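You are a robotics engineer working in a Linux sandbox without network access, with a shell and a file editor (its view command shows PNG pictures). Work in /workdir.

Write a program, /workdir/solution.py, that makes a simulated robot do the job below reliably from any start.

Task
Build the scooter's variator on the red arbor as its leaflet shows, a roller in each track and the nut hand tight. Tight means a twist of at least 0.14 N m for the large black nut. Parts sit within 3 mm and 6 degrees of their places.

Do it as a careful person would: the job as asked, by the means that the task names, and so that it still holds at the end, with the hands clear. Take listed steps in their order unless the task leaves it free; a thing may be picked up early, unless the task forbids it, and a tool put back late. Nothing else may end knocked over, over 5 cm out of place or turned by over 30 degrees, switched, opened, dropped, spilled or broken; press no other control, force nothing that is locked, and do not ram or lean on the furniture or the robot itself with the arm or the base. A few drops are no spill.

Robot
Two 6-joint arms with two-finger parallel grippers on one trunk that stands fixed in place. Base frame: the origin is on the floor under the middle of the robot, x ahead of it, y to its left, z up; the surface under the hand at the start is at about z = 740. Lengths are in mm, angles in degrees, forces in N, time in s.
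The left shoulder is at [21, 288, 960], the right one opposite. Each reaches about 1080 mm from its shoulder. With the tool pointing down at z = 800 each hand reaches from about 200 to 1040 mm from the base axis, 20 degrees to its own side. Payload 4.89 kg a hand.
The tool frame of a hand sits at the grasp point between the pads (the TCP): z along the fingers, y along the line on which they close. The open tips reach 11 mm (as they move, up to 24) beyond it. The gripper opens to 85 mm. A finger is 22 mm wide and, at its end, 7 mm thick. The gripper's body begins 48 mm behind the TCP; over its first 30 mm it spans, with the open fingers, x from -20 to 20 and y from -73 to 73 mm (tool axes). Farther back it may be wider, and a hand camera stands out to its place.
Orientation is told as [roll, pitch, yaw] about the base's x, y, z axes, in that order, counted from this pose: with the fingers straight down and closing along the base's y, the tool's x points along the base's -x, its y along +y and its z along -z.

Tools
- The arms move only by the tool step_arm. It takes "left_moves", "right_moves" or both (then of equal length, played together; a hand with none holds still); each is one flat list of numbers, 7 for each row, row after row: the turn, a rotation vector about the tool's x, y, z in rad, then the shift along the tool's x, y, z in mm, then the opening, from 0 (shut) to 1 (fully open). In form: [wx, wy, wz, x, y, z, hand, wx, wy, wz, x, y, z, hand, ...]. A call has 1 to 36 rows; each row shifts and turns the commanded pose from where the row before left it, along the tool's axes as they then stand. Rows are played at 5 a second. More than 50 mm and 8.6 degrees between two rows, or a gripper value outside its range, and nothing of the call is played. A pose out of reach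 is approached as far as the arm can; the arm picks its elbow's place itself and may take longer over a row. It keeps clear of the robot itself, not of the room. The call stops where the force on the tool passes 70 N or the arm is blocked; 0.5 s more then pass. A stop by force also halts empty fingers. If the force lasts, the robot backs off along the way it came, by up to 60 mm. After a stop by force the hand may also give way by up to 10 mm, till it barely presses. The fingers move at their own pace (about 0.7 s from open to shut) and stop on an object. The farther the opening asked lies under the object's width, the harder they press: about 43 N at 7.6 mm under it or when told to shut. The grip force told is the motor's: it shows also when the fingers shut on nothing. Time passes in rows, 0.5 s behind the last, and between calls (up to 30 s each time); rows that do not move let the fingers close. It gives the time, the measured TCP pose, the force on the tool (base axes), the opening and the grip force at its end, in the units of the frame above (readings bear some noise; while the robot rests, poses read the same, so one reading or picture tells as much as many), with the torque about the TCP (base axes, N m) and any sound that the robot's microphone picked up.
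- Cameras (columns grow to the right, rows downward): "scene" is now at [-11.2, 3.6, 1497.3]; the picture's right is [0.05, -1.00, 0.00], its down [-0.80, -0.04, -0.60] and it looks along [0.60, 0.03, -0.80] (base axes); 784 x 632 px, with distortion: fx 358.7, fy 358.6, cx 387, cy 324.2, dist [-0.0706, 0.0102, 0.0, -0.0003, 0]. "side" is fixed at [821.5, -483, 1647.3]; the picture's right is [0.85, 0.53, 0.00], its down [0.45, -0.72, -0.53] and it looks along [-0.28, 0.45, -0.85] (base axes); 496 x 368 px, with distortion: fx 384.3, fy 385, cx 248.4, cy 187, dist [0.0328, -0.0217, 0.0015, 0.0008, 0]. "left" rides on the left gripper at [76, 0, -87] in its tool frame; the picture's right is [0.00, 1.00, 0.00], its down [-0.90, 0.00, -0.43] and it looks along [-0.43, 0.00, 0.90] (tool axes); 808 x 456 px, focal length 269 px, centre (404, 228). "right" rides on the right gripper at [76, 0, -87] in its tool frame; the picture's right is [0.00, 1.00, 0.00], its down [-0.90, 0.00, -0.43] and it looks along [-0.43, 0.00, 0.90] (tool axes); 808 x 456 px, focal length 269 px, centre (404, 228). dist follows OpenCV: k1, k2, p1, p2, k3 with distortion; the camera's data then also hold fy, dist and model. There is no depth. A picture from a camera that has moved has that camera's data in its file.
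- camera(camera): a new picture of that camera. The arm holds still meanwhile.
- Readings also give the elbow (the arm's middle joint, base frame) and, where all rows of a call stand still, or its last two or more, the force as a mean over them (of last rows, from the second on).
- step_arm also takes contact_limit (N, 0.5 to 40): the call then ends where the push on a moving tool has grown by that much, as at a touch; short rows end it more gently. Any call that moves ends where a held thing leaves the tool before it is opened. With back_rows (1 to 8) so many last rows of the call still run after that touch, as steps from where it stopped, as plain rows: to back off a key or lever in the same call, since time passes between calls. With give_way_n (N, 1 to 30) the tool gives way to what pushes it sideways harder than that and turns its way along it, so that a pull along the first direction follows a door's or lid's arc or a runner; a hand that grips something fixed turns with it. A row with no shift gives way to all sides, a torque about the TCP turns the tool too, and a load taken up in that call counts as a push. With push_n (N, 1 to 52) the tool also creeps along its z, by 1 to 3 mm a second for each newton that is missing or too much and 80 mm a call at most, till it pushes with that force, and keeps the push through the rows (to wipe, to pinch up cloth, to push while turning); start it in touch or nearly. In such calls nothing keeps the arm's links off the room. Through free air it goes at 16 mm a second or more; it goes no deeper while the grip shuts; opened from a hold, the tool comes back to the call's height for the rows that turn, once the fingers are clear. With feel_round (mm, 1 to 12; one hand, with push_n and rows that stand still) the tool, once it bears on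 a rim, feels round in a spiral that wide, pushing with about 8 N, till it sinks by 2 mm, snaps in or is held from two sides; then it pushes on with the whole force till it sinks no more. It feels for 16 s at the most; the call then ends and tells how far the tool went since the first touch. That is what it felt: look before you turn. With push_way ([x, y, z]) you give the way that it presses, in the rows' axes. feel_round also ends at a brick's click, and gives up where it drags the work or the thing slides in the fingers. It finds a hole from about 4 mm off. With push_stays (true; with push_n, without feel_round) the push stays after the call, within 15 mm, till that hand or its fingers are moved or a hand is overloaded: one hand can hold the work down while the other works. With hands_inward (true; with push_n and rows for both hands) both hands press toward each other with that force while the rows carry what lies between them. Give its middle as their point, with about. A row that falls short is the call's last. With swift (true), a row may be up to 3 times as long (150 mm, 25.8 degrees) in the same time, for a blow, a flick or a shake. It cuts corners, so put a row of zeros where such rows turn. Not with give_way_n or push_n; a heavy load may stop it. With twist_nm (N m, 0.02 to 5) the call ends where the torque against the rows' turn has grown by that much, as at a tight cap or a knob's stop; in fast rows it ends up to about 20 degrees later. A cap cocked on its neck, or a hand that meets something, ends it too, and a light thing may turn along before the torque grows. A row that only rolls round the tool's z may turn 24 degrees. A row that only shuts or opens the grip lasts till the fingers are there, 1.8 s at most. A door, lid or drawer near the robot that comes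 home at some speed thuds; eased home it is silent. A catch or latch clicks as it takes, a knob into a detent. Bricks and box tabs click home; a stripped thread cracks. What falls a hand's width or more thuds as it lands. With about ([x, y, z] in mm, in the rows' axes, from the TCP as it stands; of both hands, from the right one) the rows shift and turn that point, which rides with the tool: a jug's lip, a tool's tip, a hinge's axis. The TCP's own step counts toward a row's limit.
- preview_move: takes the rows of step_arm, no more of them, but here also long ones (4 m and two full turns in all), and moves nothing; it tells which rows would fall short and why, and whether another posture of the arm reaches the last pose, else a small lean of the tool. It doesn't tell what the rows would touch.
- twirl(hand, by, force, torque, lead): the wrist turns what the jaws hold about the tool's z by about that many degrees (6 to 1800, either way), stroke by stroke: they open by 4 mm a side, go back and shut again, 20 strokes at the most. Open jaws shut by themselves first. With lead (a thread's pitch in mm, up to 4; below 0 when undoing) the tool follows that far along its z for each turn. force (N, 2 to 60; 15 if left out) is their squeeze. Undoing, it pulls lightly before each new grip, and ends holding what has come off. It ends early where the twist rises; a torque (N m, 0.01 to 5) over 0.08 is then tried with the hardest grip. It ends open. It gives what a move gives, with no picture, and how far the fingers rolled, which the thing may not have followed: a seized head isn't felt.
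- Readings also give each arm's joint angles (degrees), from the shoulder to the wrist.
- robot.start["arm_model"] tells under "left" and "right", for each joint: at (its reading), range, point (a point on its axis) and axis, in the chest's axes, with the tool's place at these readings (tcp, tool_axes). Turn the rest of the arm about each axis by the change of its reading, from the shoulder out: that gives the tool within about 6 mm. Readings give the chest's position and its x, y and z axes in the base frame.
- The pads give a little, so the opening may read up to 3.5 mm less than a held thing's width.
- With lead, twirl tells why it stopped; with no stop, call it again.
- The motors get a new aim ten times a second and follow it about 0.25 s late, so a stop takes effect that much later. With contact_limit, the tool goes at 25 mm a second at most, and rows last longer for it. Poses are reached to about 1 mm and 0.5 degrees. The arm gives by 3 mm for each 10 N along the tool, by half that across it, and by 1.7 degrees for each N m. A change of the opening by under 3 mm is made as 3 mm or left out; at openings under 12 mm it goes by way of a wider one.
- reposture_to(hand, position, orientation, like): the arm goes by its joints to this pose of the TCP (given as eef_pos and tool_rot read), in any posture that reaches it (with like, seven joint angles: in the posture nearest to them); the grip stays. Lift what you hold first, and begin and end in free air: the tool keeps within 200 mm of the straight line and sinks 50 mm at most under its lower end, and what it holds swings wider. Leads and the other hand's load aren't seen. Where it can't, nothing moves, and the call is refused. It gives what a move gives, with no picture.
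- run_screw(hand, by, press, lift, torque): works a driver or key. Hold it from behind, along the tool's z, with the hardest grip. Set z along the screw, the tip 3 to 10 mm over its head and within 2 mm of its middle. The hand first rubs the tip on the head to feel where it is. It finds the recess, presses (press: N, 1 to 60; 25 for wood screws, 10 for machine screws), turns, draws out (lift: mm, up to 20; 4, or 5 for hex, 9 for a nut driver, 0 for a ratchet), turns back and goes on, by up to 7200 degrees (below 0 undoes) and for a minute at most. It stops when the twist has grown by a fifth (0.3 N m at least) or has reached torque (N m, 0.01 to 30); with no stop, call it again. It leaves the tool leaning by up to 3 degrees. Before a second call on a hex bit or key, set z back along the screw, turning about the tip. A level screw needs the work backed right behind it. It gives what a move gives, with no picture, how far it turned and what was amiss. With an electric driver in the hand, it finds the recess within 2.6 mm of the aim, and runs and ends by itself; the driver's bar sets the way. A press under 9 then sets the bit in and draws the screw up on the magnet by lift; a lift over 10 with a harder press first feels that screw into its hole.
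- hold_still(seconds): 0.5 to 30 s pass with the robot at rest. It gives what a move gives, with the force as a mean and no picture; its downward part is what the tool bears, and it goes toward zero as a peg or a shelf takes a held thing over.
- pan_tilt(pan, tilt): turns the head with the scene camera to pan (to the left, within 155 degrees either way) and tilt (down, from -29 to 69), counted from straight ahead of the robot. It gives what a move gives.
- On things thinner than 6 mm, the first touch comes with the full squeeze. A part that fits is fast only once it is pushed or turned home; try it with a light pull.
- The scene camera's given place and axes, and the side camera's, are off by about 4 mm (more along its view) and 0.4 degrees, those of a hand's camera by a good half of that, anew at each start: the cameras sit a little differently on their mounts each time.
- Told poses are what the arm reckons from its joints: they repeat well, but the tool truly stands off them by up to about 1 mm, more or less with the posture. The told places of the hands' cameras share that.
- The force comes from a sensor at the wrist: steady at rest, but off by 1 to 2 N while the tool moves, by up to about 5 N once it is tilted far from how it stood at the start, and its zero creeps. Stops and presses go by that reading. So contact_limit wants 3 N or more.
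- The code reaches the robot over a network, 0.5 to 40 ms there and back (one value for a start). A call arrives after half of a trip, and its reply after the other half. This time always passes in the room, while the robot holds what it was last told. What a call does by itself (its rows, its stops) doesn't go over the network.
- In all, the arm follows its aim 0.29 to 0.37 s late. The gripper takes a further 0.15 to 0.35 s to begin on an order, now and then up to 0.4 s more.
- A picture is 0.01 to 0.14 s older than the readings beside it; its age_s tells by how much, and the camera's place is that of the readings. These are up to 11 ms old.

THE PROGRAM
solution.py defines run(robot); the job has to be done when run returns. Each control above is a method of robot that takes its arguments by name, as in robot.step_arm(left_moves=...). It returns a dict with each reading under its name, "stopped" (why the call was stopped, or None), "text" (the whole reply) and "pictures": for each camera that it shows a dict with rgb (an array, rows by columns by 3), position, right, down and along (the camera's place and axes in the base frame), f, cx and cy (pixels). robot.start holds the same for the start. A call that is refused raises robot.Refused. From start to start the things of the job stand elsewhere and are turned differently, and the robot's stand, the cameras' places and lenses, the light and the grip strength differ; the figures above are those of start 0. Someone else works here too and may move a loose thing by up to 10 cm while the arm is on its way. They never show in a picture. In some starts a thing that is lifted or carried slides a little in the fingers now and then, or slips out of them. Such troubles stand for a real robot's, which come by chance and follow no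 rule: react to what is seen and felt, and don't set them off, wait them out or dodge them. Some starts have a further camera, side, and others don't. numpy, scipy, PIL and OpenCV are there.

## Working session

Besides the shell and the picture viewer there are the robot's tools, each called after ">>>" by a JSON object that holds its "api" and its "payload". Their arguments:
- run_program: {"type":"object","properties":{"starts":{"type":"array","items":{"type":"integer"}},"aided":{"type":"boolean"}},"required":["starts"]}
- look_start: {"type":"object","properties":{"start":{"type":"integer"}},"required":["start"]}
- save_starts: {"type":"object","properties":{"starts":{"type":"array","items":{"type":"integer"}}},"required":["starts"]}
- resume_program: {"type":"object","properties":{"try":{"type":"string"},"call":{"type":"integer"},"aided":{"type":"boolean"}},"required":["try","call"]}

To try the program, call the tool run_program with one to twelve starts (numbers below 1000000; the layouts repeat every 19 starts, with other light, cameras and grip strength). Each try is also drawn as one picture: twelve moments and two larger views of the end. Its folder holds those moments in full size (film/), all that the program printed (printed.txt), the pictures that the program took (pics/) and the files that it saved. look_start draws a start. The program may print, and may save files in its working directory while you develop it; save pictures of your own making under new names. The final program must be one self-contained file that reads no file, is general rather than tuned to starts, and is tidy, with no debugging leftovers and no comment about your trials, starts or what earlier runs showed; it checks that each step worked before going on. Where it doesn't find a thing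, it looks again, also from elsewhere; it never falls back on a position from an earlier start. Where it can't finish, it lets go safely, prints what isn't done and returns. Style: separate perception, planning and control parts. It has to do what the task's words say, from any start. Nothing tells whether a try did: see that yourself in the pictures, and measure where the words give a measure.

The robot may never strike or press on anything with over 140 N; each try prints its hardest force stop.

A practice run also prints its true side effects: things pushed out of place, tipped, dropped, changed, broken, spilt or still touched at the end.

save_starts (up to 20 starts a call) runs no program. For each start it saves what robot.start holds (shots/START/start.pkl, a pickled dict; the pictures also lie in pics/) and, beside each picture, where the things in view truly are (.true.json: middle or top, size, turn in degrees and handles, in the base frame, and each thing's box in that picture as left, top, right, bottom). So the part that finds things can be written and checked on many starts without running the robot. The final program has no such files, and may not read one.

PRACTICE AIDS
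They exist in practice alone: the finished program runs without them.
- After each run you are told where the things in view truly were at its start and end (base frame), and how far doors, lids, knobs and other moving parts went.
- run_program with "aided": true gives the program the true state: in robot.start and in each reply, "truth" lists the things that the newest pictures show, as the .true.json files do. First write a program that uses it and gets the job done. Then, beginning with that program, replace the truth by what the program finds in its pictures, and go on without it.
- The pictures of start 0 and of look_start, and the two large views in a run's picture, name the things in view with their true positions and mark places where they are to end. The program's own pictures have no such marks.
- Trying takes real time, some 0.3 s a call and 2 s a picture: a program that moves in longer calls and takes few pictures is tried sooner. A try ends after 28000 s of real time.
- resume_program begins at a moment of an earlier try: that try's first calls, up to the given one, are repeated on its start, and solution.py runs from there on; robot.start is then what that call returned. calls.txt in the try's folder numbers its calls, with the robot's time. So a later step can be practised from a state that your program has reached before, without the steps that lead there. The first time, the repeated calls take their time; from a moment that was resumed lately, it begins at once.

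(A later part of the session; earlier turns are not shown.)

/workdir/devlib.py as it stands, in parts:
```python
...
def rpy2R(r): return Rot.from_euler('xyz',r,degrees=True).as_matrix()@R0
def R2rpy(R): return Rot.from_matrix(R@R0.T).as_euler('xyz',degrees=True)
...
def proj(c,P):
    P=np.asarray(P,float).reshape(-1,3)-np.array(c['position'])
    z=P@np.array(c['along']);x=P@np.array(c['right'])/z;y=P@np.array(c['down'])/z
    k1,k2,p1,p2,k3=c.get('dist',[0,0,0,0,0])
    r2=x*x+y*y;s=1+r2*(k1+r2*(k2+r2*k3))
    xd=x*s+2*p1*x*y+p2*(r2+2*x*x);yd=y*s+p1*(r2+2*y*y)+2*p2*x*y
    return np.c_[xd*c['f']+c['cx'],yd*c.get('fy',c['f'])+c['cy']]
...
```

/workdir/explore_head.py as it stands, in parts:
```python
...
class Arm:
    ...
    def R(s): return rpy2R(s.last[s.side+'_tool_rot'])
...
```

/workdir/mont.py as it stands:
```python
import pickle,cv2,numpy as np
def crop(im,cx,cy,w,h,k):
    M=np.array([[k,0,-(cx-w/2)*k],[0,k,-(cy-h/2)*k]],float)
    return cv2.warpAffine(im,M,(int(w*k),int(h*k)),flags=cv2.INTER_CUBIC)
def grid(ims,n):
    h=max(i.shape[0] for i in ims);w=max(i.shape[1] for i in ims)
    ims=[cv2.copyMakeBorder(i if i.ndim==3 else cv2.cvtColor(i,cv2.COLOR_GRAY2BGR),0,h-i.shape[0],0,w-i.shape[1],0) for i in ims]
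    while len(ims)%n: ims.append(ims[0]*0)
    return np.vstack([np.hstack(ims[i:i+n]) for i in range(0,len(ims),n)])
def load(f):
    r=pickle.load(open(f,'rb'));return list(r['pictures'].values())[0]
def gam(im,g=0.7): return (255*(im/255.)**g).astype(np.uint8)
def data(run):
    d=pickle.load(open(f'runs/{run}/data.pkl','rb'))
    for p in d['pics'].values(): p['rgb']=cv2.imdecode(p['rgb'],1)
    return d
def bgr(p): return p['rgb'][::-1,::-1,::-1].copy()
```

View /workdir/tmp/a.png

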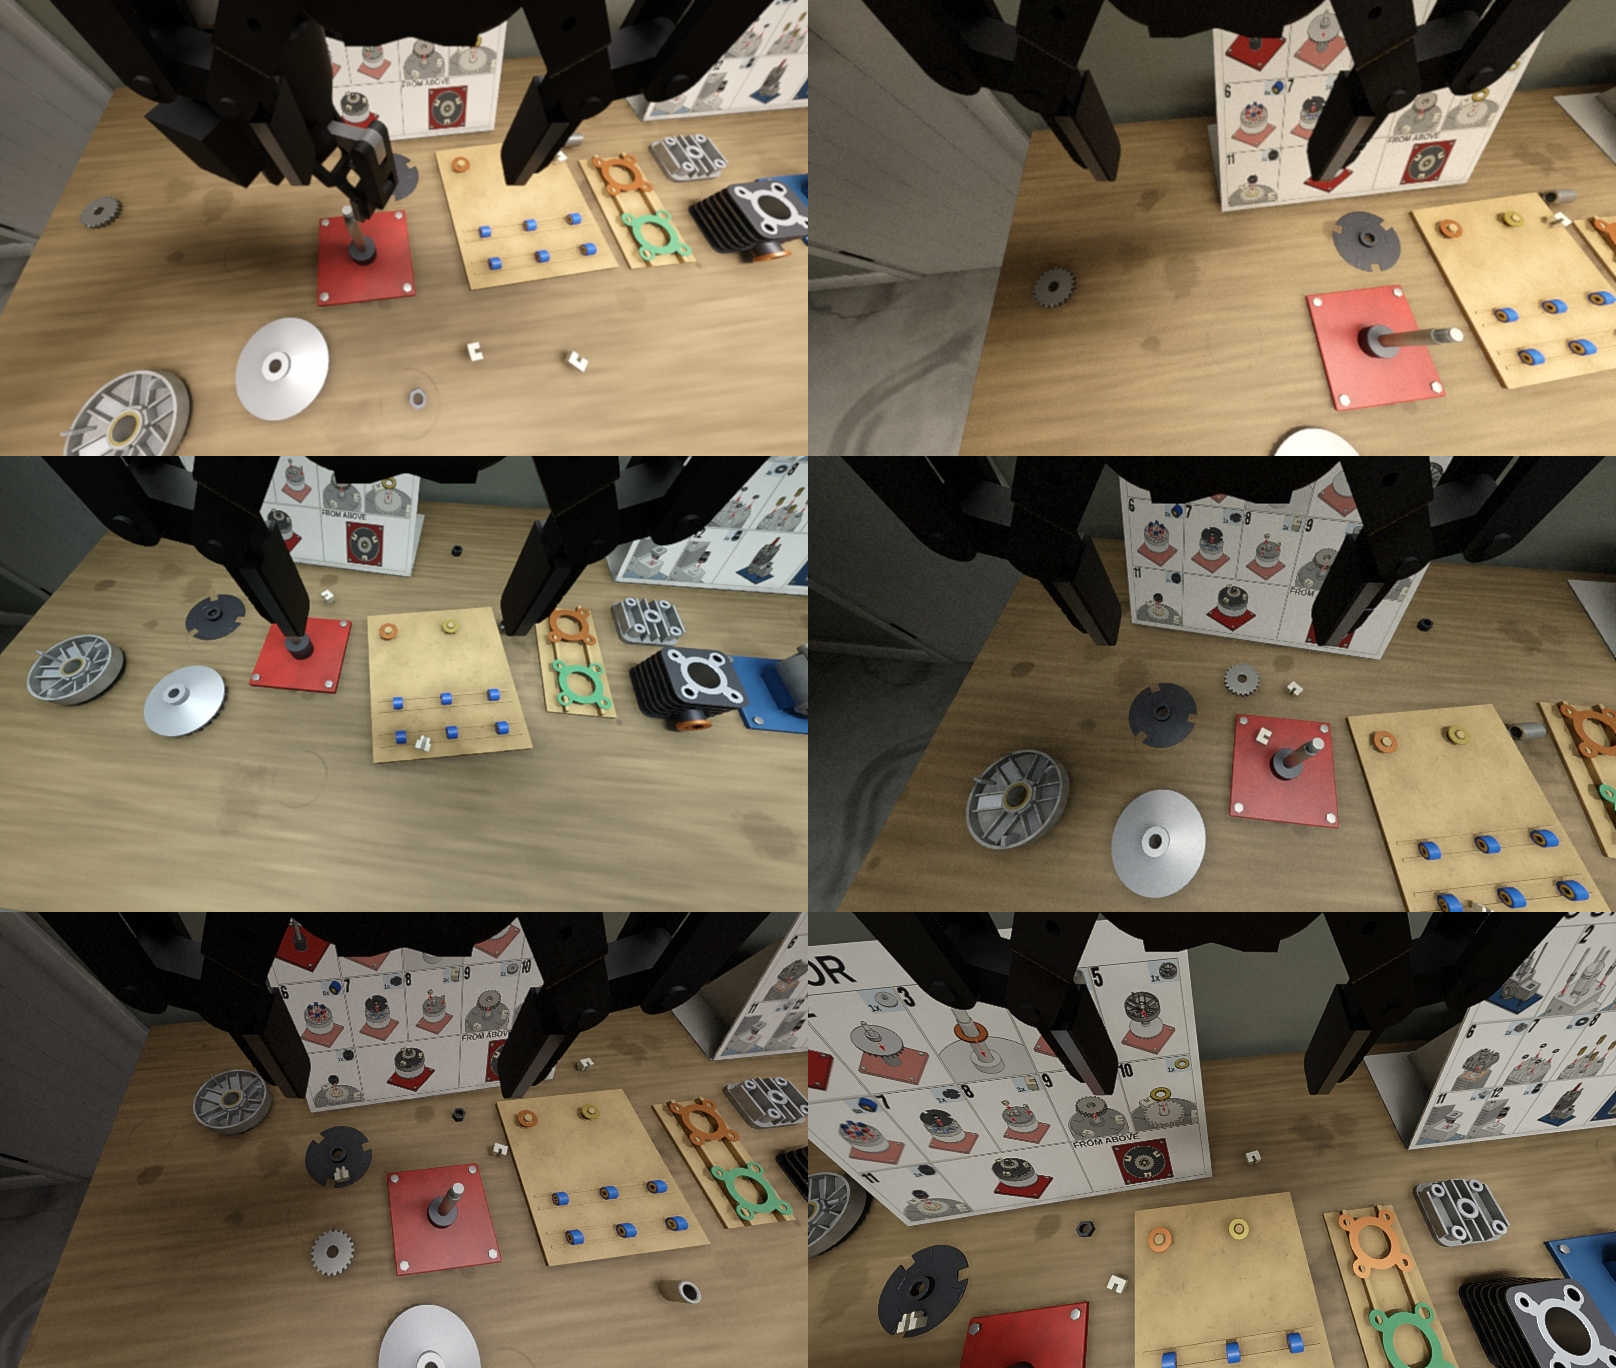

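```bash
cd /workdir; python3 -c "
from mont import *
from devlib import *
d=data('005_start3')
for n,p in d['pics'].items():
    if 'arbor' in n: print(n,p['tcp'],R2rpy(p['R']).round(1), (p['R'].T@(p['position']-p['tcp'])).round(2), (p['R'].T@p['along']).round(4), p['age_s'])
print(d['arb'])
ims=[]
for s,n in ((0,'left'),(8,'right'),(14,'left')):
    d=data(f'005_start{s}')
    ims.append(gam(crop(bgr(d['pics']['fingers_%s_1'%n]),404,150,300,130,3.5)))
    ims.append(gam(crop(bgr(d['pics']['arbor_%s_0'%n]),404,170,130,130,3.5)))
cv2.imwrite('tmp/a.png',np.vstack([np.hstack(ims[i:i+2]) for i in (0,2,4)]))
"; sed -n 30,42p runs/005_start3/calls.txt
```

```text
arbor_left_0 [608.2 -42.9 914.8] [-0.4 -0.3  0. ] [ 75.45  -1.01 -86.89] [-0.4298  0.002   0.903 ] 0.029
arbor_left_-90 [608.4 -44.  915.2] [ -0.1   0.2 -90.1] [ 75.4   -0.98 -86.64] [-4.293e-01  1.000e-04  9.032e-01] 0.038
arbor_left_90 [606.9 -46.2 915.4] [ -0.7   0.  155. ] [ 75.65  -0.92 -86.7 ] [-4.301e-01 -3.000e-04  9.028e-01] 0.044
arbor_right_0 [ 542.6  -92.7 1012.3] [ 0.  -0.2  0. ] [ 74.5    0.4  -87.26] [-0.4302  0.0015  0.9027] 0.027
arbor_right_-90 [ 542.6  -92.7 1012.3] [-0.  -0.2 -0.5] [ 74.6    0.25 -87.06] [-0.4306  0.0017  0.9026] 0.045
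arbor_right_90 [ 542.6  -92.7 1012.3] [-0.  -0.2 -0.5] [ 74.6    0.25 -87.06] [-0.4306  0.0017  0.9026] 0.02
[607.83581543 -43.54779816]
30 28.6 s step_arm
31 28.6 s camera
32 31.8 s step_arm
33 32.7 s step_arm
34 32.7 s camera
35 36.6 s step_arm
36 37.5 s step_arm
37 37.5 s camera
38 38.5 s step_arm
39 39.4 s step_arm
40 42.1 s step_arm
41 43.0 s step_arm
42 43.0 s camera
```

View /workdir/tmp/a.png

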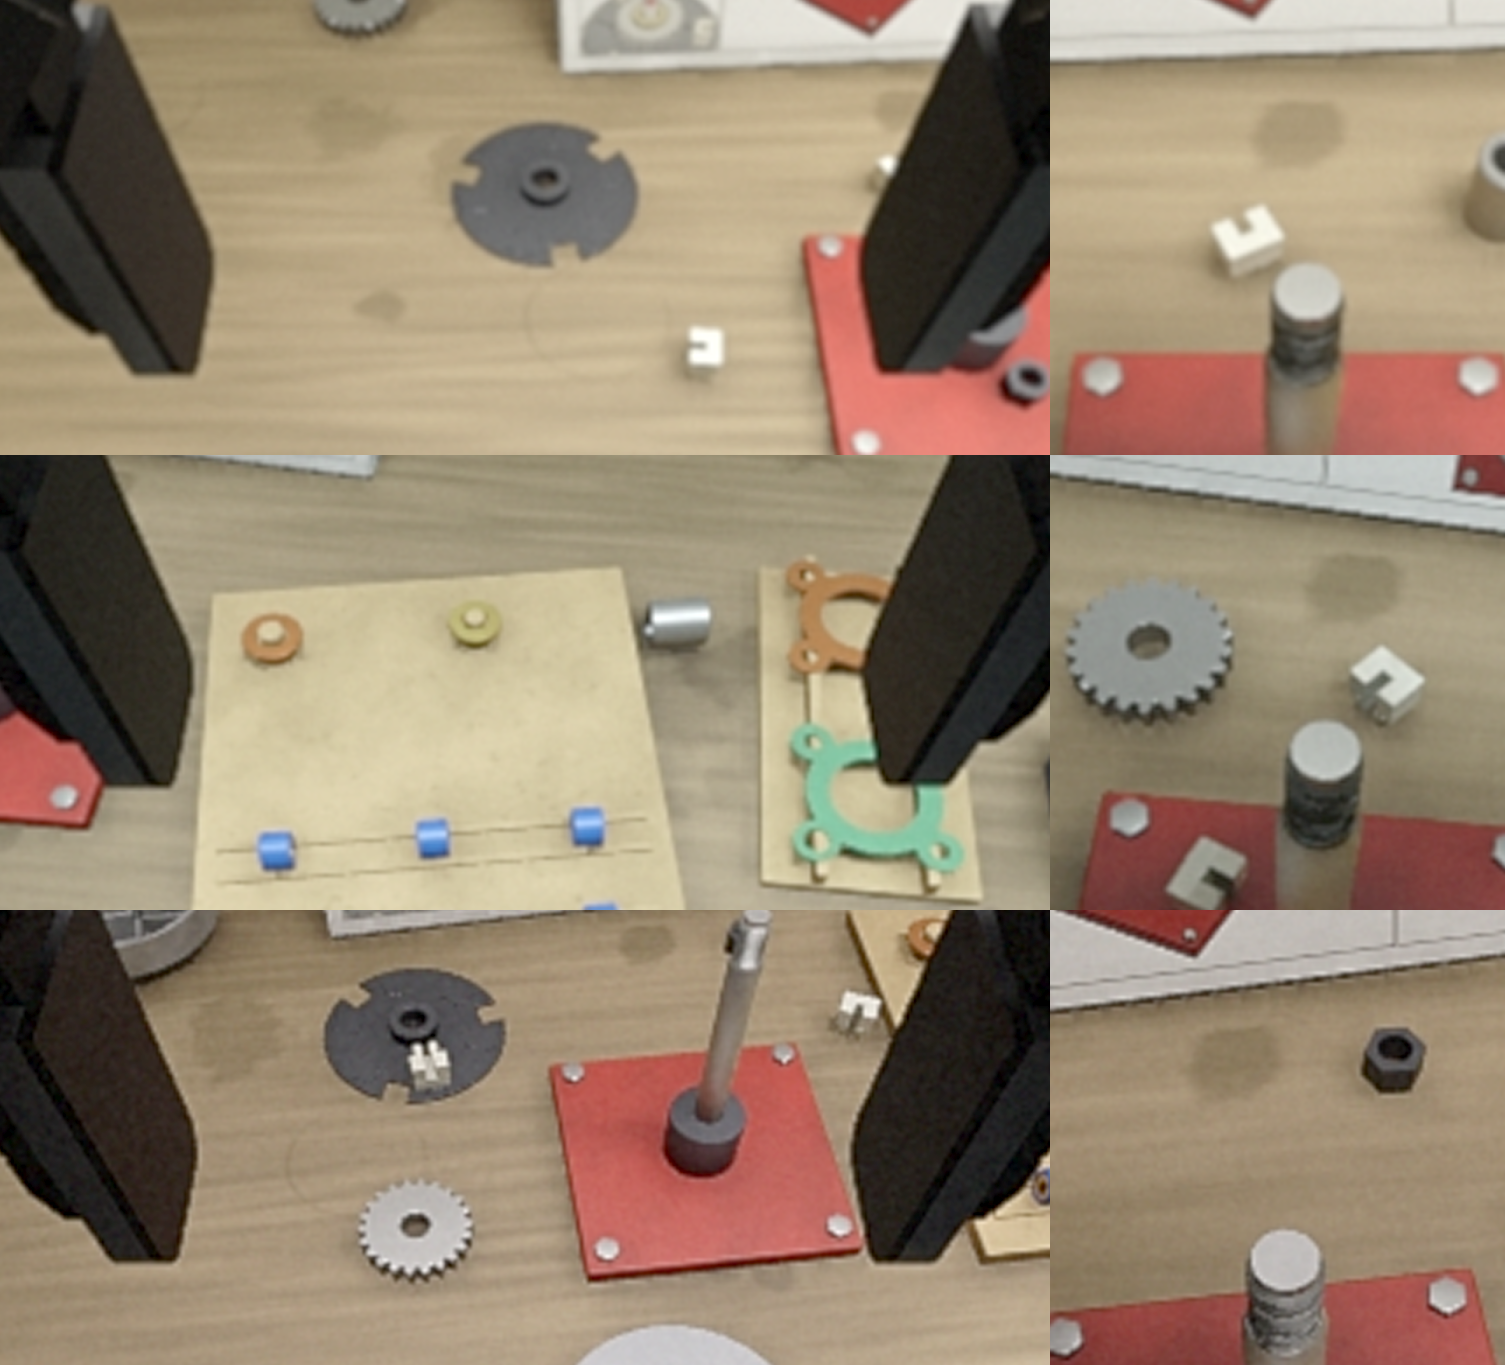

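```bash
cd /workdir; cat > t1.py <<'EOF'
from mont import *
from devlib import *
from scipy import ndimage as ni
for s in range(10):
    d=pickle.load(open(f'shots/{s}/start.pkl','rb'))
    for side in ('left','right'):
        p=d['pictures'][side];R=rpy2R(d[side+'_tool_rot']);t=np.array(d[side+'_eef_pos'])
        C=R.T@np.c_[p['right'],p['down'],p['along']]
        a=np.radians(25.46);N=np.c_[[0,1,0],[-np.cos(a),0,-np.sin(a)],[-np.sin(a),0,np.cos(a)]]
        g=p['rgb'].max(2).astype(float)
        # top of dark run in columns near finger tips
        out=[]
        for u0,u1 in ((280,315),(495,530)):
            best=[]
            for u in range(u0,u1):
                col=g[235:300,u]<45
                idx=[i for i in range(len(col)-12) if col[i:i+12].all()]
                best.append(idx[0]+235 if idx else 999)
            best=np.array(best);m=best.min();us=np.nonzero(best<=m+1)[0]+u0
            out.append((int(m),float(us.mean())))
        print(s,side,(R.T@(p['position']-t)).round(1),np.degrees(Rot.from_matrix(N.T@C).as_rotvec()).round(2),out,proj(p,t+np.array([[11,-46,11],[11,46,11]])@R.T).round(1).tolist())
EOF
python3 t1.py
```

```text
0 left [ 75.6  -0.8 -86.7] [-0.   -0.07  0.03] [(264, 298.0), (264, 504.3076923076923)] [[299.4, 265.9], [513.0, 265.9]]
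0 right [ 74.8   0.4 -87.5] [-0.03 -0.05  0.07] [(275, 301.5), (276, 505.5)] [[297.0, 263.3], [510.0, 263.0]]
1 left [ 76.4  -0.7 -86.6] [-0.03  0.    0.06] [(265, 294.5), (265, 511.5)] [[299.0, 267.4], [512.1, 267.2]]
1 right [ 74.9   0.6 -86.9] [-0.05 -0.    0.06] [(272, 296.0), (272, 502.0)] [[295.8, 264.2], [509.6, 264.0]]
2 left [ 75.6  -0.6 -86.8] [-0.08 -0.   -0.02] [(268, 300.0), (268, 513.5)] [[298.7, 265.4], [512.1, 265.5]]
2 right [ 74.8   0.5 -87.1] [-0.15 -0.01 -0.03] [(268, 304.5), (268, 503.0)] [[296.2, 263.0], [509.8, 263.2]]
3 left [ 75.5  -0.8 -86.7] [-0.    0.09 -0.05] [(275, 299.5), (275, 504.5)] [[298.5, 265.6], [512.2, 265.8]]
3 right [ 75.    0.5 -87.3] [-0.06  0.07 -0.05] [(235, 293.0), (271, 502.5)] [[295.9, 263.6], [509.0, 263.7]]
4 left [ 75.4  -0.9 -86.7] [ 0.01  0.09 -0.06] [(268, 298.5), (267, 502.5)] [[298.7, 265.5], [512.4, 265.7]]
4 right [ 74.8   0.2 -86.8] [-0.08  0.06 -0.08] [(270, 292.5), (270, 503.5)] [[296.1, 263.7], [510.2, 264.0]]
5 left [ 75.8  -0.7 -86.7] [ 0.01  0.03 -0.01] [(277, 294.5), (278, 513.7692307692307)] [[298.8, 266.3], [512.3, 266.3]]
5 right [ 74.7   0.4 -87.2] [ 0.07 -0.05 -0.01] [(276, 294.5), (275, 501.0)] [[296.6, 263.8], [510.1, 263.9]]
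6 left [ 76.   -0.7 -86.8] [-0.06  0.03  0.  ] [(266, 303.5), (267, 510.5)] [[298.9, 266.3], [512.0, 266.3]]
6 right [ 74.9   0.4 -87.3] [-0.06  0.06 -0.08] [(273, 297.0), (272, 508.5)] [[296.1, 263.4], [509.3, 263.6]]
7 left [ 75.6  -0.9 -86.7] [-0.03  0.09  0.07] [(265, 304.5), (264, 515.0)] [[298.8, 265.8], [512.4, 265.5]]
7 right [ 74.6   0.6 -86.9] [-0.06  0.06  0.05] [(271, 303.09090909090907), (271, 518.4)] [[295.2, 263.5], [509.3, 263.3]]
8 left [ 75.4  -1.  -86.7] [-0.02  0.06  0.04] [(267, 293.0), (267, 509.5)] [[299.0, 265.5], [512.8, 265.3]]
8 right [ 74.9   0.3 -87.3] [-0.02 -0.01  0.1 ] [(276, 291.0), (276, 513.5)] [[296.8, 263.8], [509.9, 263.5]]
9 left [ 75.8  -0.7 -86.6] [ 0.08 -0.11  0.07] [(272, 301.0), (272, 510.0)] [[299.6, 266.9], [513.2, 266.7]]
9 right [ 74.8   0.1 -87. ] [ 0.02 -0.07  0.03] [(276, 303.5), (275, 510.0)] [[297.3, 264.1], [511.0, 264.0]]
```

```bash
cd /workdir
mkdir -p src; cat > src/a_head.py <<'EOF'
"""Builds the scooter's variator on the red arbor, in the order of its leaflet.

The file has four parts: geometry, perception, planning and control.
Lengths are in mm, angles in degrees and forces in N.  A pose of a hand is the
vector [x, y, z, yaw, pitch, roll]; its yaw is not wrapped, since the wrist
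cannot turn all the way round.
"""
from dataclasses import dataclass, field, replace
from itertools import product

import cv2
import numpy as np
from scipy import ndimage
from scipy.optimize import least_squares
from scipy.spatial.transform import Rotation

# =============================================================================
# Geometry
# =============================================================================

UP = np.array([0.0, 0.0, 1.0])
TOOL_DOWN = np.diag([-1.0, 1.0, -1.0])
SIDES = ("left", "right")


def turn(axes, *angles):
    """Rotation matrix for turns about the named axes (capitals: moving axes)."""
    return Rotation.from_euler(axes, angles if len(angles) > 1 else angles[0], degrees=True).as_matrix()


def unit(v):
    return v / np.maximum(np.linalg.norm(v, axis=-1, keepdims=True), 1e-9)


def heading(angle):
    a = np.radians(angle)
    return np.stack([np.cos(a), np.sin(a), np.zeros_like(a)], axis=-1)


def bearing(v):
    return np.degrees(np.arctan2(v[1], v[0]))


def wrap(angle, period=360.0):
    return (angle + period / 2) % period - period / 2


def apart(a, b):
    """Distance of two places, seen from above."""
    return float(np.hypot(a[0] - b[0], a[1] - b[1]))


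def make_pose(place, yaw=0.0, pitch=0.0, roll=0.0):
    return np.array([*place, yaw, pitch, roll], float)


def tool_axes(pose):
    return turn("ZYX", *pose[3:]) @ TOOL_DOWN


def shifted(pose, by):
    return make_pose(pose[:3] + by, *pose[3:])


def at_height(pose, z):
    return make_pose([pose[0], pose[1], z], *pose[3:])


def tip_reach(width):
    """How far the finger tips reach beyond the TCP at an opening."""
    return float(np.interp(width, [0, 13, 21, 30, 38.5, 48, 59, 72, 85],
                           [23.6, 24.1, 24.1, 23.5, 22.5, 21.1, 18.9, 15.4, 10.8]))

EOF
cat > exp_arm.py <<'EOF'
import pickle
class Arm:
    def __init__(s,robot,side):
        s.robot=robot;s.side=side;s.reply=robot.start;s.opening=s.read('grip_width')
        s.aim=make_pose(s.read('eef_pos'),*s.read('tool_rot')[::-1])
    def read(s,k): return s.reply[s.side+'_'+k]
    @property
    def pose(s):
        r,p,y=s.read('tool_rot')
        return make_pose(s.read('eef_pos'),s.aim[3]+wrap(y-s.aim[3]),p,r)
    def move(s,goal,mm=45,deg=8,opening=None,**kw):
        if opening is not None: s.opening=opening
        d=goal-s.aim
        n=int(max(1,np.ceil(np.linalg.norm(d[:3])/mm),np.ceil(np.abs(d[3:]).sum()/deg)))
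        way=[s.aim+d*i/n for i in range(n+1)]
        for k in range(0,n,36):
            rows=[]
            for a,b in zip(way[k:k+36],way[k+1:k+37]):
                A=tool_axes(a)
                rows+=[*Rotation.from_matrix(A.T@tool_axes(b)).as_rotvec(),*(A.T@(b-a)[:3]),min(1,s.opening/85)]
            s.reply=s.robot.step_arm(**{s.side+'_moves':[float(v) for v in rows]},**kw)
            if s.reply['stopped']:
                t=np.clip((s.pose-way[0])@d/max(d@d,1e-9),0,1); s.aim=way[0]+t*d; break
            s.aim=b
        if not s.reply['stopped'] and not kw:
            e=s.pose-s.aim;lim=np.array([.9,.9,.9,.45,.45,.45]);s.aim=s.aim+e-np.clip(e,-lim,lim)
        return s.reply['stopped']
    def rest(s,n=1,opening=None):
        if opening is not None: s.opening=opening
        s.reply=s.robot.step_arm(**{s.side+'_moves':[0,0,0,0,0,0,float(min(1,s.opening/85))]*n})
    def log(s,*a): print(*a,s.side[0],s.pose.round(1).tolist(),'F',s.read('force'),'w',s.read('grip_width'),s.read('grip_force'),'t',s.reply['clock'],(s.reply['stopped'] or '')[:60])
DATA={'pics':{}}
def shot(A,name):
    A.rest()
    r=A.robot.camera(camera=A.side);p=dict(r['pictures'][A.side]);p['pose']=A.pose;p['width']=A.read('grip_width');p['side']=A.side
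    q=dict(p);q['rgb']=cv2.imencode('.png',p['rgb'])[1]
    DATA['pics'][name]=q
    for t in r.get('truth',[]): DATA.setdefault('truth',{})[(t['name'],tuple(t['centre']))]=t
    return p
def save(): pickle.dump(DATA,open('data.pkl','wb'))
def rough_arbor(robot):
    c=robot.start['pictures']['scene'];im=c['rgb'].astype(float)+8
    m=((im[...,0]/im[...,1]>1.9)&(im[...,0]>50)).astype(np.uint8)
    m=cv2.morphologyEx(m,cv2.MORPH_CLOSE,np.ones((5,5)))
    n,lab,st,ce=cv2.connectedComponentsWithStats(m)
    k=1+np.argmax(st[1:,4]); ys,xs=np.nonzero(lab==k)
    K=np.array([[c['f'],0,c['cx']],[0,c.get('fy',c['f']),c['cy']],[0,0,1]])
    n=cv2.undistortPoints(np.c_[xs,ys].astype(float).reshape(-1,1,2),K,np.array(c['dist'],float)).reshape(-1,2)
    r=n[:,:1]*c['right']+n[:,1:]*c['down']+c['along']
    P=(c['position']+r*((750-c['position'][2])/r[:,2:]))[:,:2].astype(np.float32)
    return np.array(cv2.minAreaRect(P)[0])
EOF
cat src/a_head.py exp_arm.py > solution.py; cat >> solution.py <<'EOF'
def run(robot):
    L=Arm(robot,'left');Rr=Arm(robot,'right')
    arb=rough_arbor(robot);DATA['arb']=arb
    Rr.move(make_pose([430,-520,1100]))
    for A,sg in ((L,1),(Rr,-1)):
        for y,xs in ((sg*130+30,(480,660,840)),(sg*350+30,(840,660,480))):
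            for x in xs:
                A.move(make_pose([x,y,1040])); shot(A,'survey_%d_%d'%(x,y))
        A.move(make_pose([380,sg*100,900]))
        for o in (85,40,15):
            A.rest(4,o);shot(A,'fingers_%s_%g'%(A.side,o))
        A.move(make_pose([450,sg*100,1000]),opening=85)
        A.move(make_pose([*arb,1000]))
        for i,(dx,dy,z,yaw,pitch) in enumerate([(0,0,905,0,0),(0,0,905,-60,0),(0,0,905,-120,0),(0,0,905,60,0),(0,0,905,110,0),(30,0,915,0,25),(-10,0,910,0,-25),(0,-10,910,80,-25),(0,40,960,0,10),(0,-40,960,0,10)]):
            A.move(make_pose([arb[0]+dx,arb[1]+dy,z],yaw,pitch)); shot(A,'arbor_%s_%d'%(A.side,i))
        A.move(make_pose([*arb,1000]))
        A.move(make_pose([430,sg*520,1100]))
    save()
EOF
```

```text
(no output)
```

>>> {"api": "run_program", "payload": {"starts": [1,2,9,13,5], "aided": true}}

```text
start 1: the program ran to its end; ended at 147 s after 125 calls; force stops 0; side effects: none; picture: runs/006_start1/film.png
truly, at the start (base frame, mm): vaned pulley face middle [519.0, 95.0, 757.0], turned 141.0 degrees; ribbed roller cup middle [579.0, 277.0, 760.0], turned 85.0 degrees; notched ramp plate middle [736.0, 134.0, 746.0], turned 85.0 degrees; starter gear middle [790.0, 310.0, 745.0], turned 46.0 degrees; wide copper shim middle [753.0, -231.0, 760.0], turned -90.0 degrees; steel drive sleeve middle [726.0, -125.0, 755.0], turned -52.0 degrees; gold washer middle [754.0, -334.0, 760.0], turned -90.0 degrees; blue roller weight middle [575.0, -238.0, 759.0], turned 0.0 degrees; blue roller weight middle [576.0, -308.0, 759.0], turned 0.0 degrees; blue roller weight middle [576.0, -378.0, 759.0], turned 0.0 degrees; blue roller weight middle [625.0, -237.0, 759.0], turned 0.0 degrees; blue roller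 weight middle [626.0, -307.0, 759.0], turned 0.0 degrees; blue roller weight middle [626.0, -377.0, 759.0], turned 0.0 degrees; cream slide piece middle [773.0, -39.0, 749.0], turned -3.0 degrees; cream slide piece middle [843.0, -331.0, 749.0], turned 145.0 degrees; cream slide piece middle [400.0, -243.0, 749.0], turned -91.0 degrees
truly, at the end (base frame, mm): vaned pulley face middle [519.0, 95.0, 757.0], turned 141.0 degrees; ribbed roller cup middle [579.0, 277.0, 760.0], turned 85.0 degrees; notched ramp plate middle [736.0, 134.0, 746.0], turned 85.0 degrees; starter gear middle [790.0, 310.0, 745.0], turned 46.0 degrees; wide copper shim middle [753.0, -231.0, 760.0], turned -90.0 degrees; steel drive sleeve middle [726.0, -125.0, 755.0], turned -52.0 degrees; gold washer middle [754.0, -334.0, 760.0], turned -90.0 degrees; blue roller weight middle [575.0, -238.0, 759.0], turned 0.0 degrees; blue roller weight middle [576.0, -308.0, 759.0], turned 0.0 degrees; blue roller weight middle [576.0, -378.0, 759.0], turned 0.0 degrees; blue roller weight middle [625.0, -237.0, 759.0], turned 0.0 degrees; blue roller weight middle [626.0, -307.0, 759.0], turned 0.0 degrees; blue roller weight middle [626.0, -377.0, 759.0], turned 0.0 degrees; cream slide piece middle [773.0, -39.0, 749.0], turned -3.0 degrees; cream slide piece middle [843.0, -331.0, 749.0], turned 145.0 degrees; cream slide piece middle [400.0, -243.0, 749.0], turned -91.0 degrees

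start 2: the program ran to its end; ended at 143 s after 125 calls; force stops 0; side effects: none; picture: runs/006_start2/film.png
truly, at the start (base frame, mm): vaned pulley face middle [573.0, 158.0, 757.0], turned 119.0 degrees; ribbed roller cup middle [522.0, 398.0, 760.0], turned 88.0 degrees; notched ramp plate middle [755.0, 126.0, 746.0], turned 3.0 degrees; starter gear middle [696.0, 293.0, 745.0], turned -3.0 degrees; wide copper shim middle [733.0, -165.0, 760.0], turned -92.0 degrees; steel drive sleeve middle [845.0, -287.0, 755.0], turned 44.0 degrees; gold washer middle [729.0, -268.0, 760.0], turned -92.0 degrees; blue roller weight middle [555.0, -162.0, 759.0], turned -2.0 degrees; blue roller weight middle [552.0, -232.0, 759.0], turned -2.0 degrees; blue roller weight middle [549.0, -302.0, 759.0], turned -2.0 degrees; blue roller weight middle [605.0, -164.0, 759.0], turned -2.0 degrees; blue roller weight middle [602.0, -234.0, 759.0], turned -2.0 degrees; blue roller weight middle [599.0, -304.0, 759.0], turned -2.0 degrees; cream slide piece middle [398.0, -102.0, 749.0], turned 160.0 degrees; cream slide piece middle [520.0, -67.0, 749.0], turned 117.0 degrees; cream slide piece middle [621.0, -339.0, 759.0], turned -75.0 degrees
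truly, at the end (base frame, mm): vaned pulley face middle [573.0, 158.0, 757.0], turned 119.0 degrees; ribbed roller cup middle [522.0, 398.0, 760.0], turned 88.0 degrees; notched ramp plate middle [755.0, 126.0, 746.0], turned 3.0 degrees; starter gear middle [696.0, 293.0, 745.0], turned -3.0 degrees; wide copper shim middle [733.0, -165.0, 760.0], turned -92.0 degrees; steel drive sleeve middle [845.0, -287.0, 755.0], turned 44.0 degrees; gold washer middle [729.0, -268.0, 760.0], turned -92.0 degrees; blue roller weight middle [555.0, -162.0, 759.0], turned -2.0 degrees; blue roller weight middle [552.0, -232.0, 759.0], turned -2.0 degrees; blue roller weight middle [549.0, -302.0, 759.0], turned -2.0 degrees; blue roller weight middle [605.0, -164.0, 759.0], turned -2.0 degrees; blue roller weight middle [602.0, -234.0, 759.0], turned -2.0 degrees; blue roller weight middle [599.0, -304.0, 759.0], turned -2.0 degrees; cream slide piece middle [398.0, -102.0, 749.0], turned 160.0 degrees; cream slide piece middle [520.0, -67.0, 749.0], turned 117.0 degrees; cream slide piece middle [621.0, -339.0, 759.0], turned -75.0 degrees

start 9: the program ran to its end; ended at 146 s after 125 calls; force stops 0; side effects: none; picture: runs/006_start9/film.png
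truly, at the start (base frame, mm): vaned pulley face middle [442.0, 91.0, 757.0], turned 124.0 degrees; ribbed roller cup middle [555.0, 283.0, 760.0], turned 56.0 degrees; notched ramp plate middle [743.0, 114.0, 746.0], turned -170.0 degrees; starter gear middle [829.0, 277.0, 745.0], turned 73.0 degrees; wide copper shim middle [709.0, -158.0, 760.0], turned -95.0 degrees; steel drive sleeve middle [379.0, -184.0, 755.0], turned -43.0 degrees; gold washer middle [700.0, -261.0, 760.0], turned -95.0 degrees; blue roller weight middle [531.0, -147.0, 759.0], turned -5.0 degrees; blue roller weight middle [525.0, -217.0, 759.0], turned -5.0 degrees; blue roller weight middle [519.0, -287.0, 759.0], turned -5.0 degrees; blue roller weight middle [581.0, -152.0, 759.0], turned -5.0 degrees; blue roller weight middle [575.0, -221.0, 759.0], turned -5.0 degrees; blue roller weight middle [569.0, -291.0, 759.0], turned -5.0 degrees; cream slide piece middle [674.0, 109.0, 749.0], turned 94.0 degrees; cream slide piece middle [766.0, -107.0, 749.0], turned -119.0 degrees; cream slide piece middle [490.0, -62.0, 749.0], turned -141.0 degrees
truly, at the end (base frame, mm): vaned pulley face middle [442.0, 91.0, 757.0], turned 124.0 degrees; ribbed roller cup middle [555.0, 283.0, 760.0], turned 56.0 degrees; notched ramp plate middle [743.0, 114.0, 746.0], turned -170.0 degrees; starter gear middle [829.0, 277.0, 745.0], turned 73.0 degrees; wide copper shim middle [709.0, -158.0, 760.0], turned -95.0 degrees; steel drive sleeve middle [379.0, -184.0, 755.0], turned -43.0 degrees; gold washer middle [700.0, -261.0, 760.0], turned -95.0 degrees; blue roller weight middle [531.0, -147.0, 759.0], turned -5.0 degrees; blue roller weight middle [525.0, -217.0, 759.0], turned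 -5.0 degrees; blue roller weight middle [519.0, -287.0, 759.0], turned -5.0 degrees; blue roller weight middle [581.0, -152.0, 759.0], turned -5.0 degrees; blue roller weight middle [575.0, -221.0, 759.0], turned -5.0 degrees; blue roller weight middle [569.0, -291.0, 759.0], turned -5.0 degrees; cream slide piece middle [674.0, 109.0, 749.0], turned 94.0 degrees; cream slide piece middle [766.0, -107.0, 749.0], turned -119.0 degrees; cream slide piece middle [490.0, -62.0, 749.0], turned -141.0 degrees

start 13: the program ran to its end; ended at 138 s after 125 calls; force stops 0; side effects: none; picture: runs/006_start13/film.png
truly, at the start (base frame, mm): vaned pulley face middle [571.0, 137.0, 757.0], turned -179.0 degrees; ribbed roller cup middle [549.0, 324.0, 760.0], turned -120.0 degrees; notched ramp plate middle [753.0, -2.0, 746.0], turned -173.0 degrees; starter gear middle [712.0, 212.0, 745.0], turned -75.0 degrees; wide copper shim middle [764.0, -189.0, 760.0], turned -86.0 degrees; steel drive sleeve middle [533.0, -93.0, 751.0], turned -86.0 degrees; gold washer middle [771.0, -292.0, 760.0], turned -86.0 degrees; blue roller weight middle [587.0, -206.0, 759.0], turned 4.0 degrees; blue roller weight middle [592.0, -276.0, 759.0], turned 4.0 degrees; blue roller weight middle [597.0, -346.0, 759.0], turned 4.0 degrees; blue roller weight middle [637.0, -203.0, 759.0], turned 4.0 degrees; blue roller weight middle [642.0, -272.0, 759.0], turned 4.0 degrees; blue roller weight middle [647.0, -342.0, 759.0], turned 4.0 degrees; cream slide piece middle [603.0, -230.0, 759.0], turned 4.0 degrees; cream slide piece middle [864.0, -313.0, 749.0], turned 111.0 degrees; cream slide piece middle [529.0, -380.0, 749.0], turned 156.0 degrees
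truly, at the end (base frame, mm): vaned pulley face middle [571.0, 137.0, 757.0], turned -179.0 degrees; ribbed roller cup middle [549.0, 324.0, 760.0], turned -120.0 degrees; notched ramp plate middle [753.0, -2.0, 746.0], turned -173.0 degrees; starter gear middle [712.0, 212.0, 745.0], turned -75.0 degrees; wide copper shim middle [764.0, -189.0, 760.0], turned -86.0 degrees; steel drive sleeve middle [533.0, -93.0, 751.0], turned -86.0 degrees; gold washer middle [771.0, -292.0, 760.0], turned -86.0 degrees; blue roller weight middle [587.0, -206.0, 759.0], turned 4.0 degrees; blue roller weight middle [592.0, -276.0, 759.0], turned 4.0 degrees; blue roller weight middle [597.0, -346.0, 759.0], turned 4.0 degrees; blue roller weight middle [637.0, -203.0, 759.0], turned 4.0 degrees; blue roller weight middle [642.0, -272.0, 759.0], turned 4.0 degrees; blue roller weight middle [647.0, -342.0, 759.0], turned 4.0 degrees; cream slide piece middle [603.0, -230.0, 759.0], turned 4.0 degrees; cream slide piece middle [864.0, -313.0, 749.0], turned 111.0 degrees; cream slide piece middle [529.0, -380.0, 749.0], turned 156.0 degrees

start 5: the program ran to its end; ended at 147 s after 125 calls; force stops 0; side effects: none; picture: runs/006_start5/film.png
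truly, at the start (base frame, mm): vaned pulley face middle [520.0, 131.0, 757.0], turned -91.0 degrees; ribbed roller cup middle [669.0, 312.0, 760.0], turned 69.0 degrees; notched ramp plate middle [682.0, 165.0, 746.0], turned 170.0 degrees; starter gear middle [848.0, 300.0, 745.0], turned 83.0 degrees; wide copper shim middle [733.0, -165.0, 760.0], turned -93.0 degrees; steel drive sleeve middle [614.0, 18.0, 765.0], turned 45.0 degrees; gold washer middle [728.0, -268.0, 760.0], turned -93.0 degrees; blue roller weight middle [555.0, -162.0, 759.0], turned -3.0 degrees; blue roller weight middle [552.0, -232.0, 759.0], turned -3.0 degrees; blue roller weight middle [549.0, -302.0, 759.0], turned -3.0 degrees; blue roller weight middle [605.0, -165.0, 759.0], turned -3.0 degrees; blue roller weight middle [602.0, -234.0, 759.0], turned -3.0 degrees; blue roller weight middle [599.0, -304.0, 759.0], turned -3.0 degrees; cream slide piece middle [487.0, -53.0, 749.0], turned -92.0 degrees; cream slide piece middle [807.0, -270.0, 749.0], turned 88.0 degrees; cream slide piece middle [605.0, -32.0, 759.0], turned -114.0 degrees
truly, at the end (base frame, mm): vaned pulley face middle [520.0, 131.0, 757.0], turned -91.0 degrees; ribbed roller cup middle [669.0, 312.0, 760.0], turned 69.0 degrees; notched ramp plate middle [682.0, 165.0, 746.0], turned 170.0 degrees; starter gear middle [848.0, 300.0, 745.0], turned 83.0 degrees; wide copper shim middle [733.0, -165.0, 760.0], turned -93.0 degrees; steel drive sleeve middle [614.0, 18.0, 765.0], turned 45.0 degrees; gold washer middle [728.0, -268.0, 760.0], turned -93.0 degrees; blue roller weight middle [555.0, -162.0, 759.0], turned -3.0 degrees; blue roller weight middle [552.0, -232.0, 759.0], turned -3.0 degrees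; blue roller weight middle [549.0, -302.0, 759.0], turned -3.0 degrees; blue roller weight middle [605.0, -165.0, 759.0], turned -3.0 degrees; blue roller weight middle [602.0, -234.0, 759.0], turned -3.0 degrees; blue roller weight middle [599.0, -304.0, 759.0], turned -3.0 degrees; cream slide piece middle [487.0, -53.0, 749.0], turned -92.0 degrees; cream slide piece middle [807.0, -270.0, 749.0], turned 88.0 degrees; cream slide piece middle [605.0, -32.0, 759.0], turned -114.0 degrees
```

```bash
cd /workdir
cat > ba.py <<'EOF'
import sys; sys.path.insert(0,'src')
from a_head import *
from mont import *
import pickle
A0=np.radians(25.46);NOM=np.c_[[0,1,0],[-np.cos(A0),0,-np.sin(A0)],[-np.sin(A0),0,np.cos(A0)]]
def cam(p,x):
    C=np.c_[p['right'],p['down'],p['along']]
    u,_,vt=np.linalg.svd(C);C=u@vt
    return p['position']+C@x[:3], C@Rotation.from_rotvec(np.radians(x[3:6])).as_matrix(), p['f']*(1+x[6]/100)
def rays(p,x,uv):
    o,C,f=cam(p,x)
    n=(uv-[p['cx']-0.5+x[7],p['cy']-0.5+x[8]])/f
    n=n*(1+x[9]*(n**2).sum(1,keepdims=True)/100)
    return o,unit(np.c_[n,np.ones(len(uv))]@C.T)
sift=cv2.SIFT_create(contrastThreshold=0.01,enable_precise_upscale=True)
out={}
for s in (1,2,5,9,13):
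    d=data(f'006_start{s}')
    for side in SIDES:
        ps=[p for n,p in d['pics'].items() if p['side']==side and not n.startswith('fingers')]
        F=[]
        mask=np.zeros((456,808),np.uint8);mask[:255]=255;mask[255:380,330:480]=255
        for p in ps:
            k,de=sift.detectAndCompute(cv2.cvtColor(p['rgb'],cv2.COLOR_RGB2GRAY),mask)
            F.append((np.array([q.pt for q in k]),de))
        M=[];bf=cv2.BFMatcher()
        for i in range(len(ps)):
            for j in range(i):
                m=[a for a,b in bf.knnMatch(F[i][1],F[j][1],k=2) if a.distance<0.7*b.distance]
                if len(m)>5: M.append((i,j,F[i][0][[a.queryIdx for a in m]],F[j][0][[a.trainIdx for a in m]]))
        def res(x,sep=False):
            r=[]
            for i,j,a,b in M:
                o1,r1=rays(ps[i],x,a);o2,r2=rays(ps[j],x,b)
                bl=unit(o2-o1)
                n1=np.cross(bl,r1);n2=np.cross(bl,r2)
                r.append(269*(n1*r2).sum(1)/np.sqrt((n1**2).sum(1)+(n2**2).sum(1)))
            return r if sep else np.concatenate(r)
        for free in ([0,1,2,3,4,5],[0,1,2,3,4,5,6],list(range(10))):
            def full(y): x=np.zeros(10);x[free]=y;return x
            y=np.zeros(len(free))
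            for sc in (3,1,0.3): y=least_squares(lambda y:res(full(y)),y,loss='cauchy',f_scale=sc).x
            r=res(full(y))
            print(s,side,len(r),'med %.3f'%np.median(abs(r)),full(y).round(2))
            if len(free)==7: out[s,side]=full(y)
pickle.dump(out,open('tmp/ba.pkl','wb'))
EOF
python3 ba.py
```

```text
1 left 3882 med 1.171 [ 2.82  4.28  2.4   0.   -0.17 -0.16  0.    0.    0.    0.  ]
1 left 3882 med 1.171 [ 2.77  4.36  2.78  0.02 -0.16 -0.16 -0.14  0.    0.    0.  ]
1 left 3882 med 1.170 [ 2.97  4.51  2.9  -0.03 -0.11 -0.17 -0.14  0.44  0.39  0.07]
1 right 4732 med 0.846 [ 2.25 -1.32  0.46 -0.02 -0.23  0.03  0.    0.    0.    0.  ]
1 right 4732 med 0.843 [ 2.15 -1.39  0.03 -0.03 -0.21  0.03  0.16  0.    0.    0.  ]
1 right 4732 med 0.847 [ 2.05 -1.44  0.07 -0.   -0.23  0.03  0.14 -0.23 -0.17 -0.01]
2 left 4168 med 1.455 [-0.22  2.28  3.81  0.17 -0.27 -0.05  0.    0.    0.    0.  ]
2 left 4168 med 1.472 [ 0.05  2.11  3.04  0.13 -0.32 -0.05  0.32  0.    0.    0.  ]
2 left 4168 med 1.456 [ 0.12  2.26  2.89  0.09 -0.34 -0.05  0.36 -0.02  0.36 -0.02]
2 right 5057 med 1.013 [-0.19 -0.14 -4.38  0.05 -0.05  0.05  0.    0.    0.    0.  ]
2 right 5057 med 1.007 [-0.34 -0.27 -5.07  0.03 -0.02  0.05  0.24  0.    0.    0.  ]
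2 right 5057 med 1.016 [-0.15 -0.21 -5.18  0.03  0.    0.05  0.25  0.33  0.08 -0.03]
5 left 4123 med 1.766 [ 1.18 -2.25  2.41  0.09  0.28 -0.32  0.    0.    0.    0.  ]
5 left 4123 med 1.772 [ 1.27 -2.41  1.83  0.06  0.26 -0.31  0.25  0.    0.    0.  ]
5 left 4123 med 1.754 [ 1.01 -2.28  1.83  0.08  0.23 -0.31  0.21 -0.46  0.   -0.08]
5 right 4932 med 1.158 [ 1.81 -2.77  1.15 -0.04  0.23 -0.07  0.    0.    0.    0.  ]
5 right 4932 med 1.153 [ 1.79 -2.8   1.02 -0.04  0.23 -0.07  0.05  0.    0.    0.  ]
5 right 4932 med 1.152 [ 1.64 -2.63  1.06 -0.06  0.22 -0.06  0.03 -0.23  0.22  0.  ]
9 left 4057 med 1.249 [ 0.64 -1.85 -1.18 -0.31  0.24 -0.17  0.    0.    0.    0.  ]
9 left 4057 med 1.249 [ 0.74 -1.97 -1.6  -0.33  0.21 -0.17  0.19  0.    0.    0.  ]
9 left 4057 med 1.245 [ 0.88 -2.09 -1.43 -0.23  0.24 -0.16  0.13  0.31 -0.61 -0.07]
9 right 3876 med 1.757 [-1.78 -2.17  0.49  0.08  0.18  0.14  0.    0.    0.    0.  ]
9 right 3876 med 1.760 [-1.74 -2.15  0.63  0.09  0.18  0.14 -0.05  0.    0.    0.  ]
9 right 3876 med 1.752 [-1.62 -2.34  0.76  0.12  0.17  0.13 -0.07  0.1  -0.33  0.02]
13 left 4150 med 0.938 [ 1.9   0.24  4.61  0.04  0.24 -0.07  0.    0.    0.    0.  ]
13 left 4150 med 0.936 [ 1.93  0.22  4.49  0.04  0.23 -0.06  0.05  0.    0.    0.  ]
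13 left 4150 med 0.924 [ 2.31  0.61  3.88 -0.08  0.2  -0.08  0.21  0.19  0.98 -0.03]
13 right 3732 med 0.781 [-3.98 -0.81 -4.54 -0.1   0.14  0.12  0.    0.    0.    0.  ]
13 right 3732 med 0.781 [-3.98 -0.82 -4.56 -0.1   0.14  0.12  0.01  0.    0.    0.  ]
13 right 3732 med 0.775 [-4.13 -0.87 -4.58 -0.08  0.13  0.12 -0.   -0.2  -0.2  -0.04]
```

```bash
cd /workdir
cat > t2.py <<'EOF'
import sys; sys.path.insert(0,'src')
from a_head import *
from mont import *
BA=pickle.load(open('tmp/ba.pkl','rb'))
def cam(p,x):
    C=np.c_[p['right'],p['down'],p['along']]
    u,_,vt=np.linalg.svd(C);C=u@vt
    return p['position']+C@x[:3], C@Rotation.from_rotvec(np.radians(x[3:6])).as_matrix(), p['f']*(1+x[6]/100)
ims=[]
for s,side in ((1,'left'),(13,'right')):
    d=data(f'006_start{s}')
    for o in (85,40,15):
        p=d['pics'][f'fingers_{side}_{o}'];w=p['width']
        O,C,f=cam(p,BA[s,side]);T=tool_axes(p['pose'])
        k=5;cx=404-w*1.15-5;cy=300
        im=gam(crop(p['rgb'][...,::-1].copy(),cx,cy,100,130,k),0.55)
        for x in (-11,11):
            for y in (-w/2,-w/2-7):
                for z in (tip_reach(w),tip_reach(w)-37):
                    q=(p['pose'][:3]+T@[x,y,z]-O)@C;uv=q[:2]/q[2]*f+[403.5,227.5]
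                    cv2.circle(im,tuple(((uv-[cx-50,cy-65])*k).round().astype(int)),2,(0,0,255),-1)
        ims.append(im)
cv2.imwrite('tmp/a.png',grid(ims,3))
EOF
python3 t2.py
```

```text
(no output)
```

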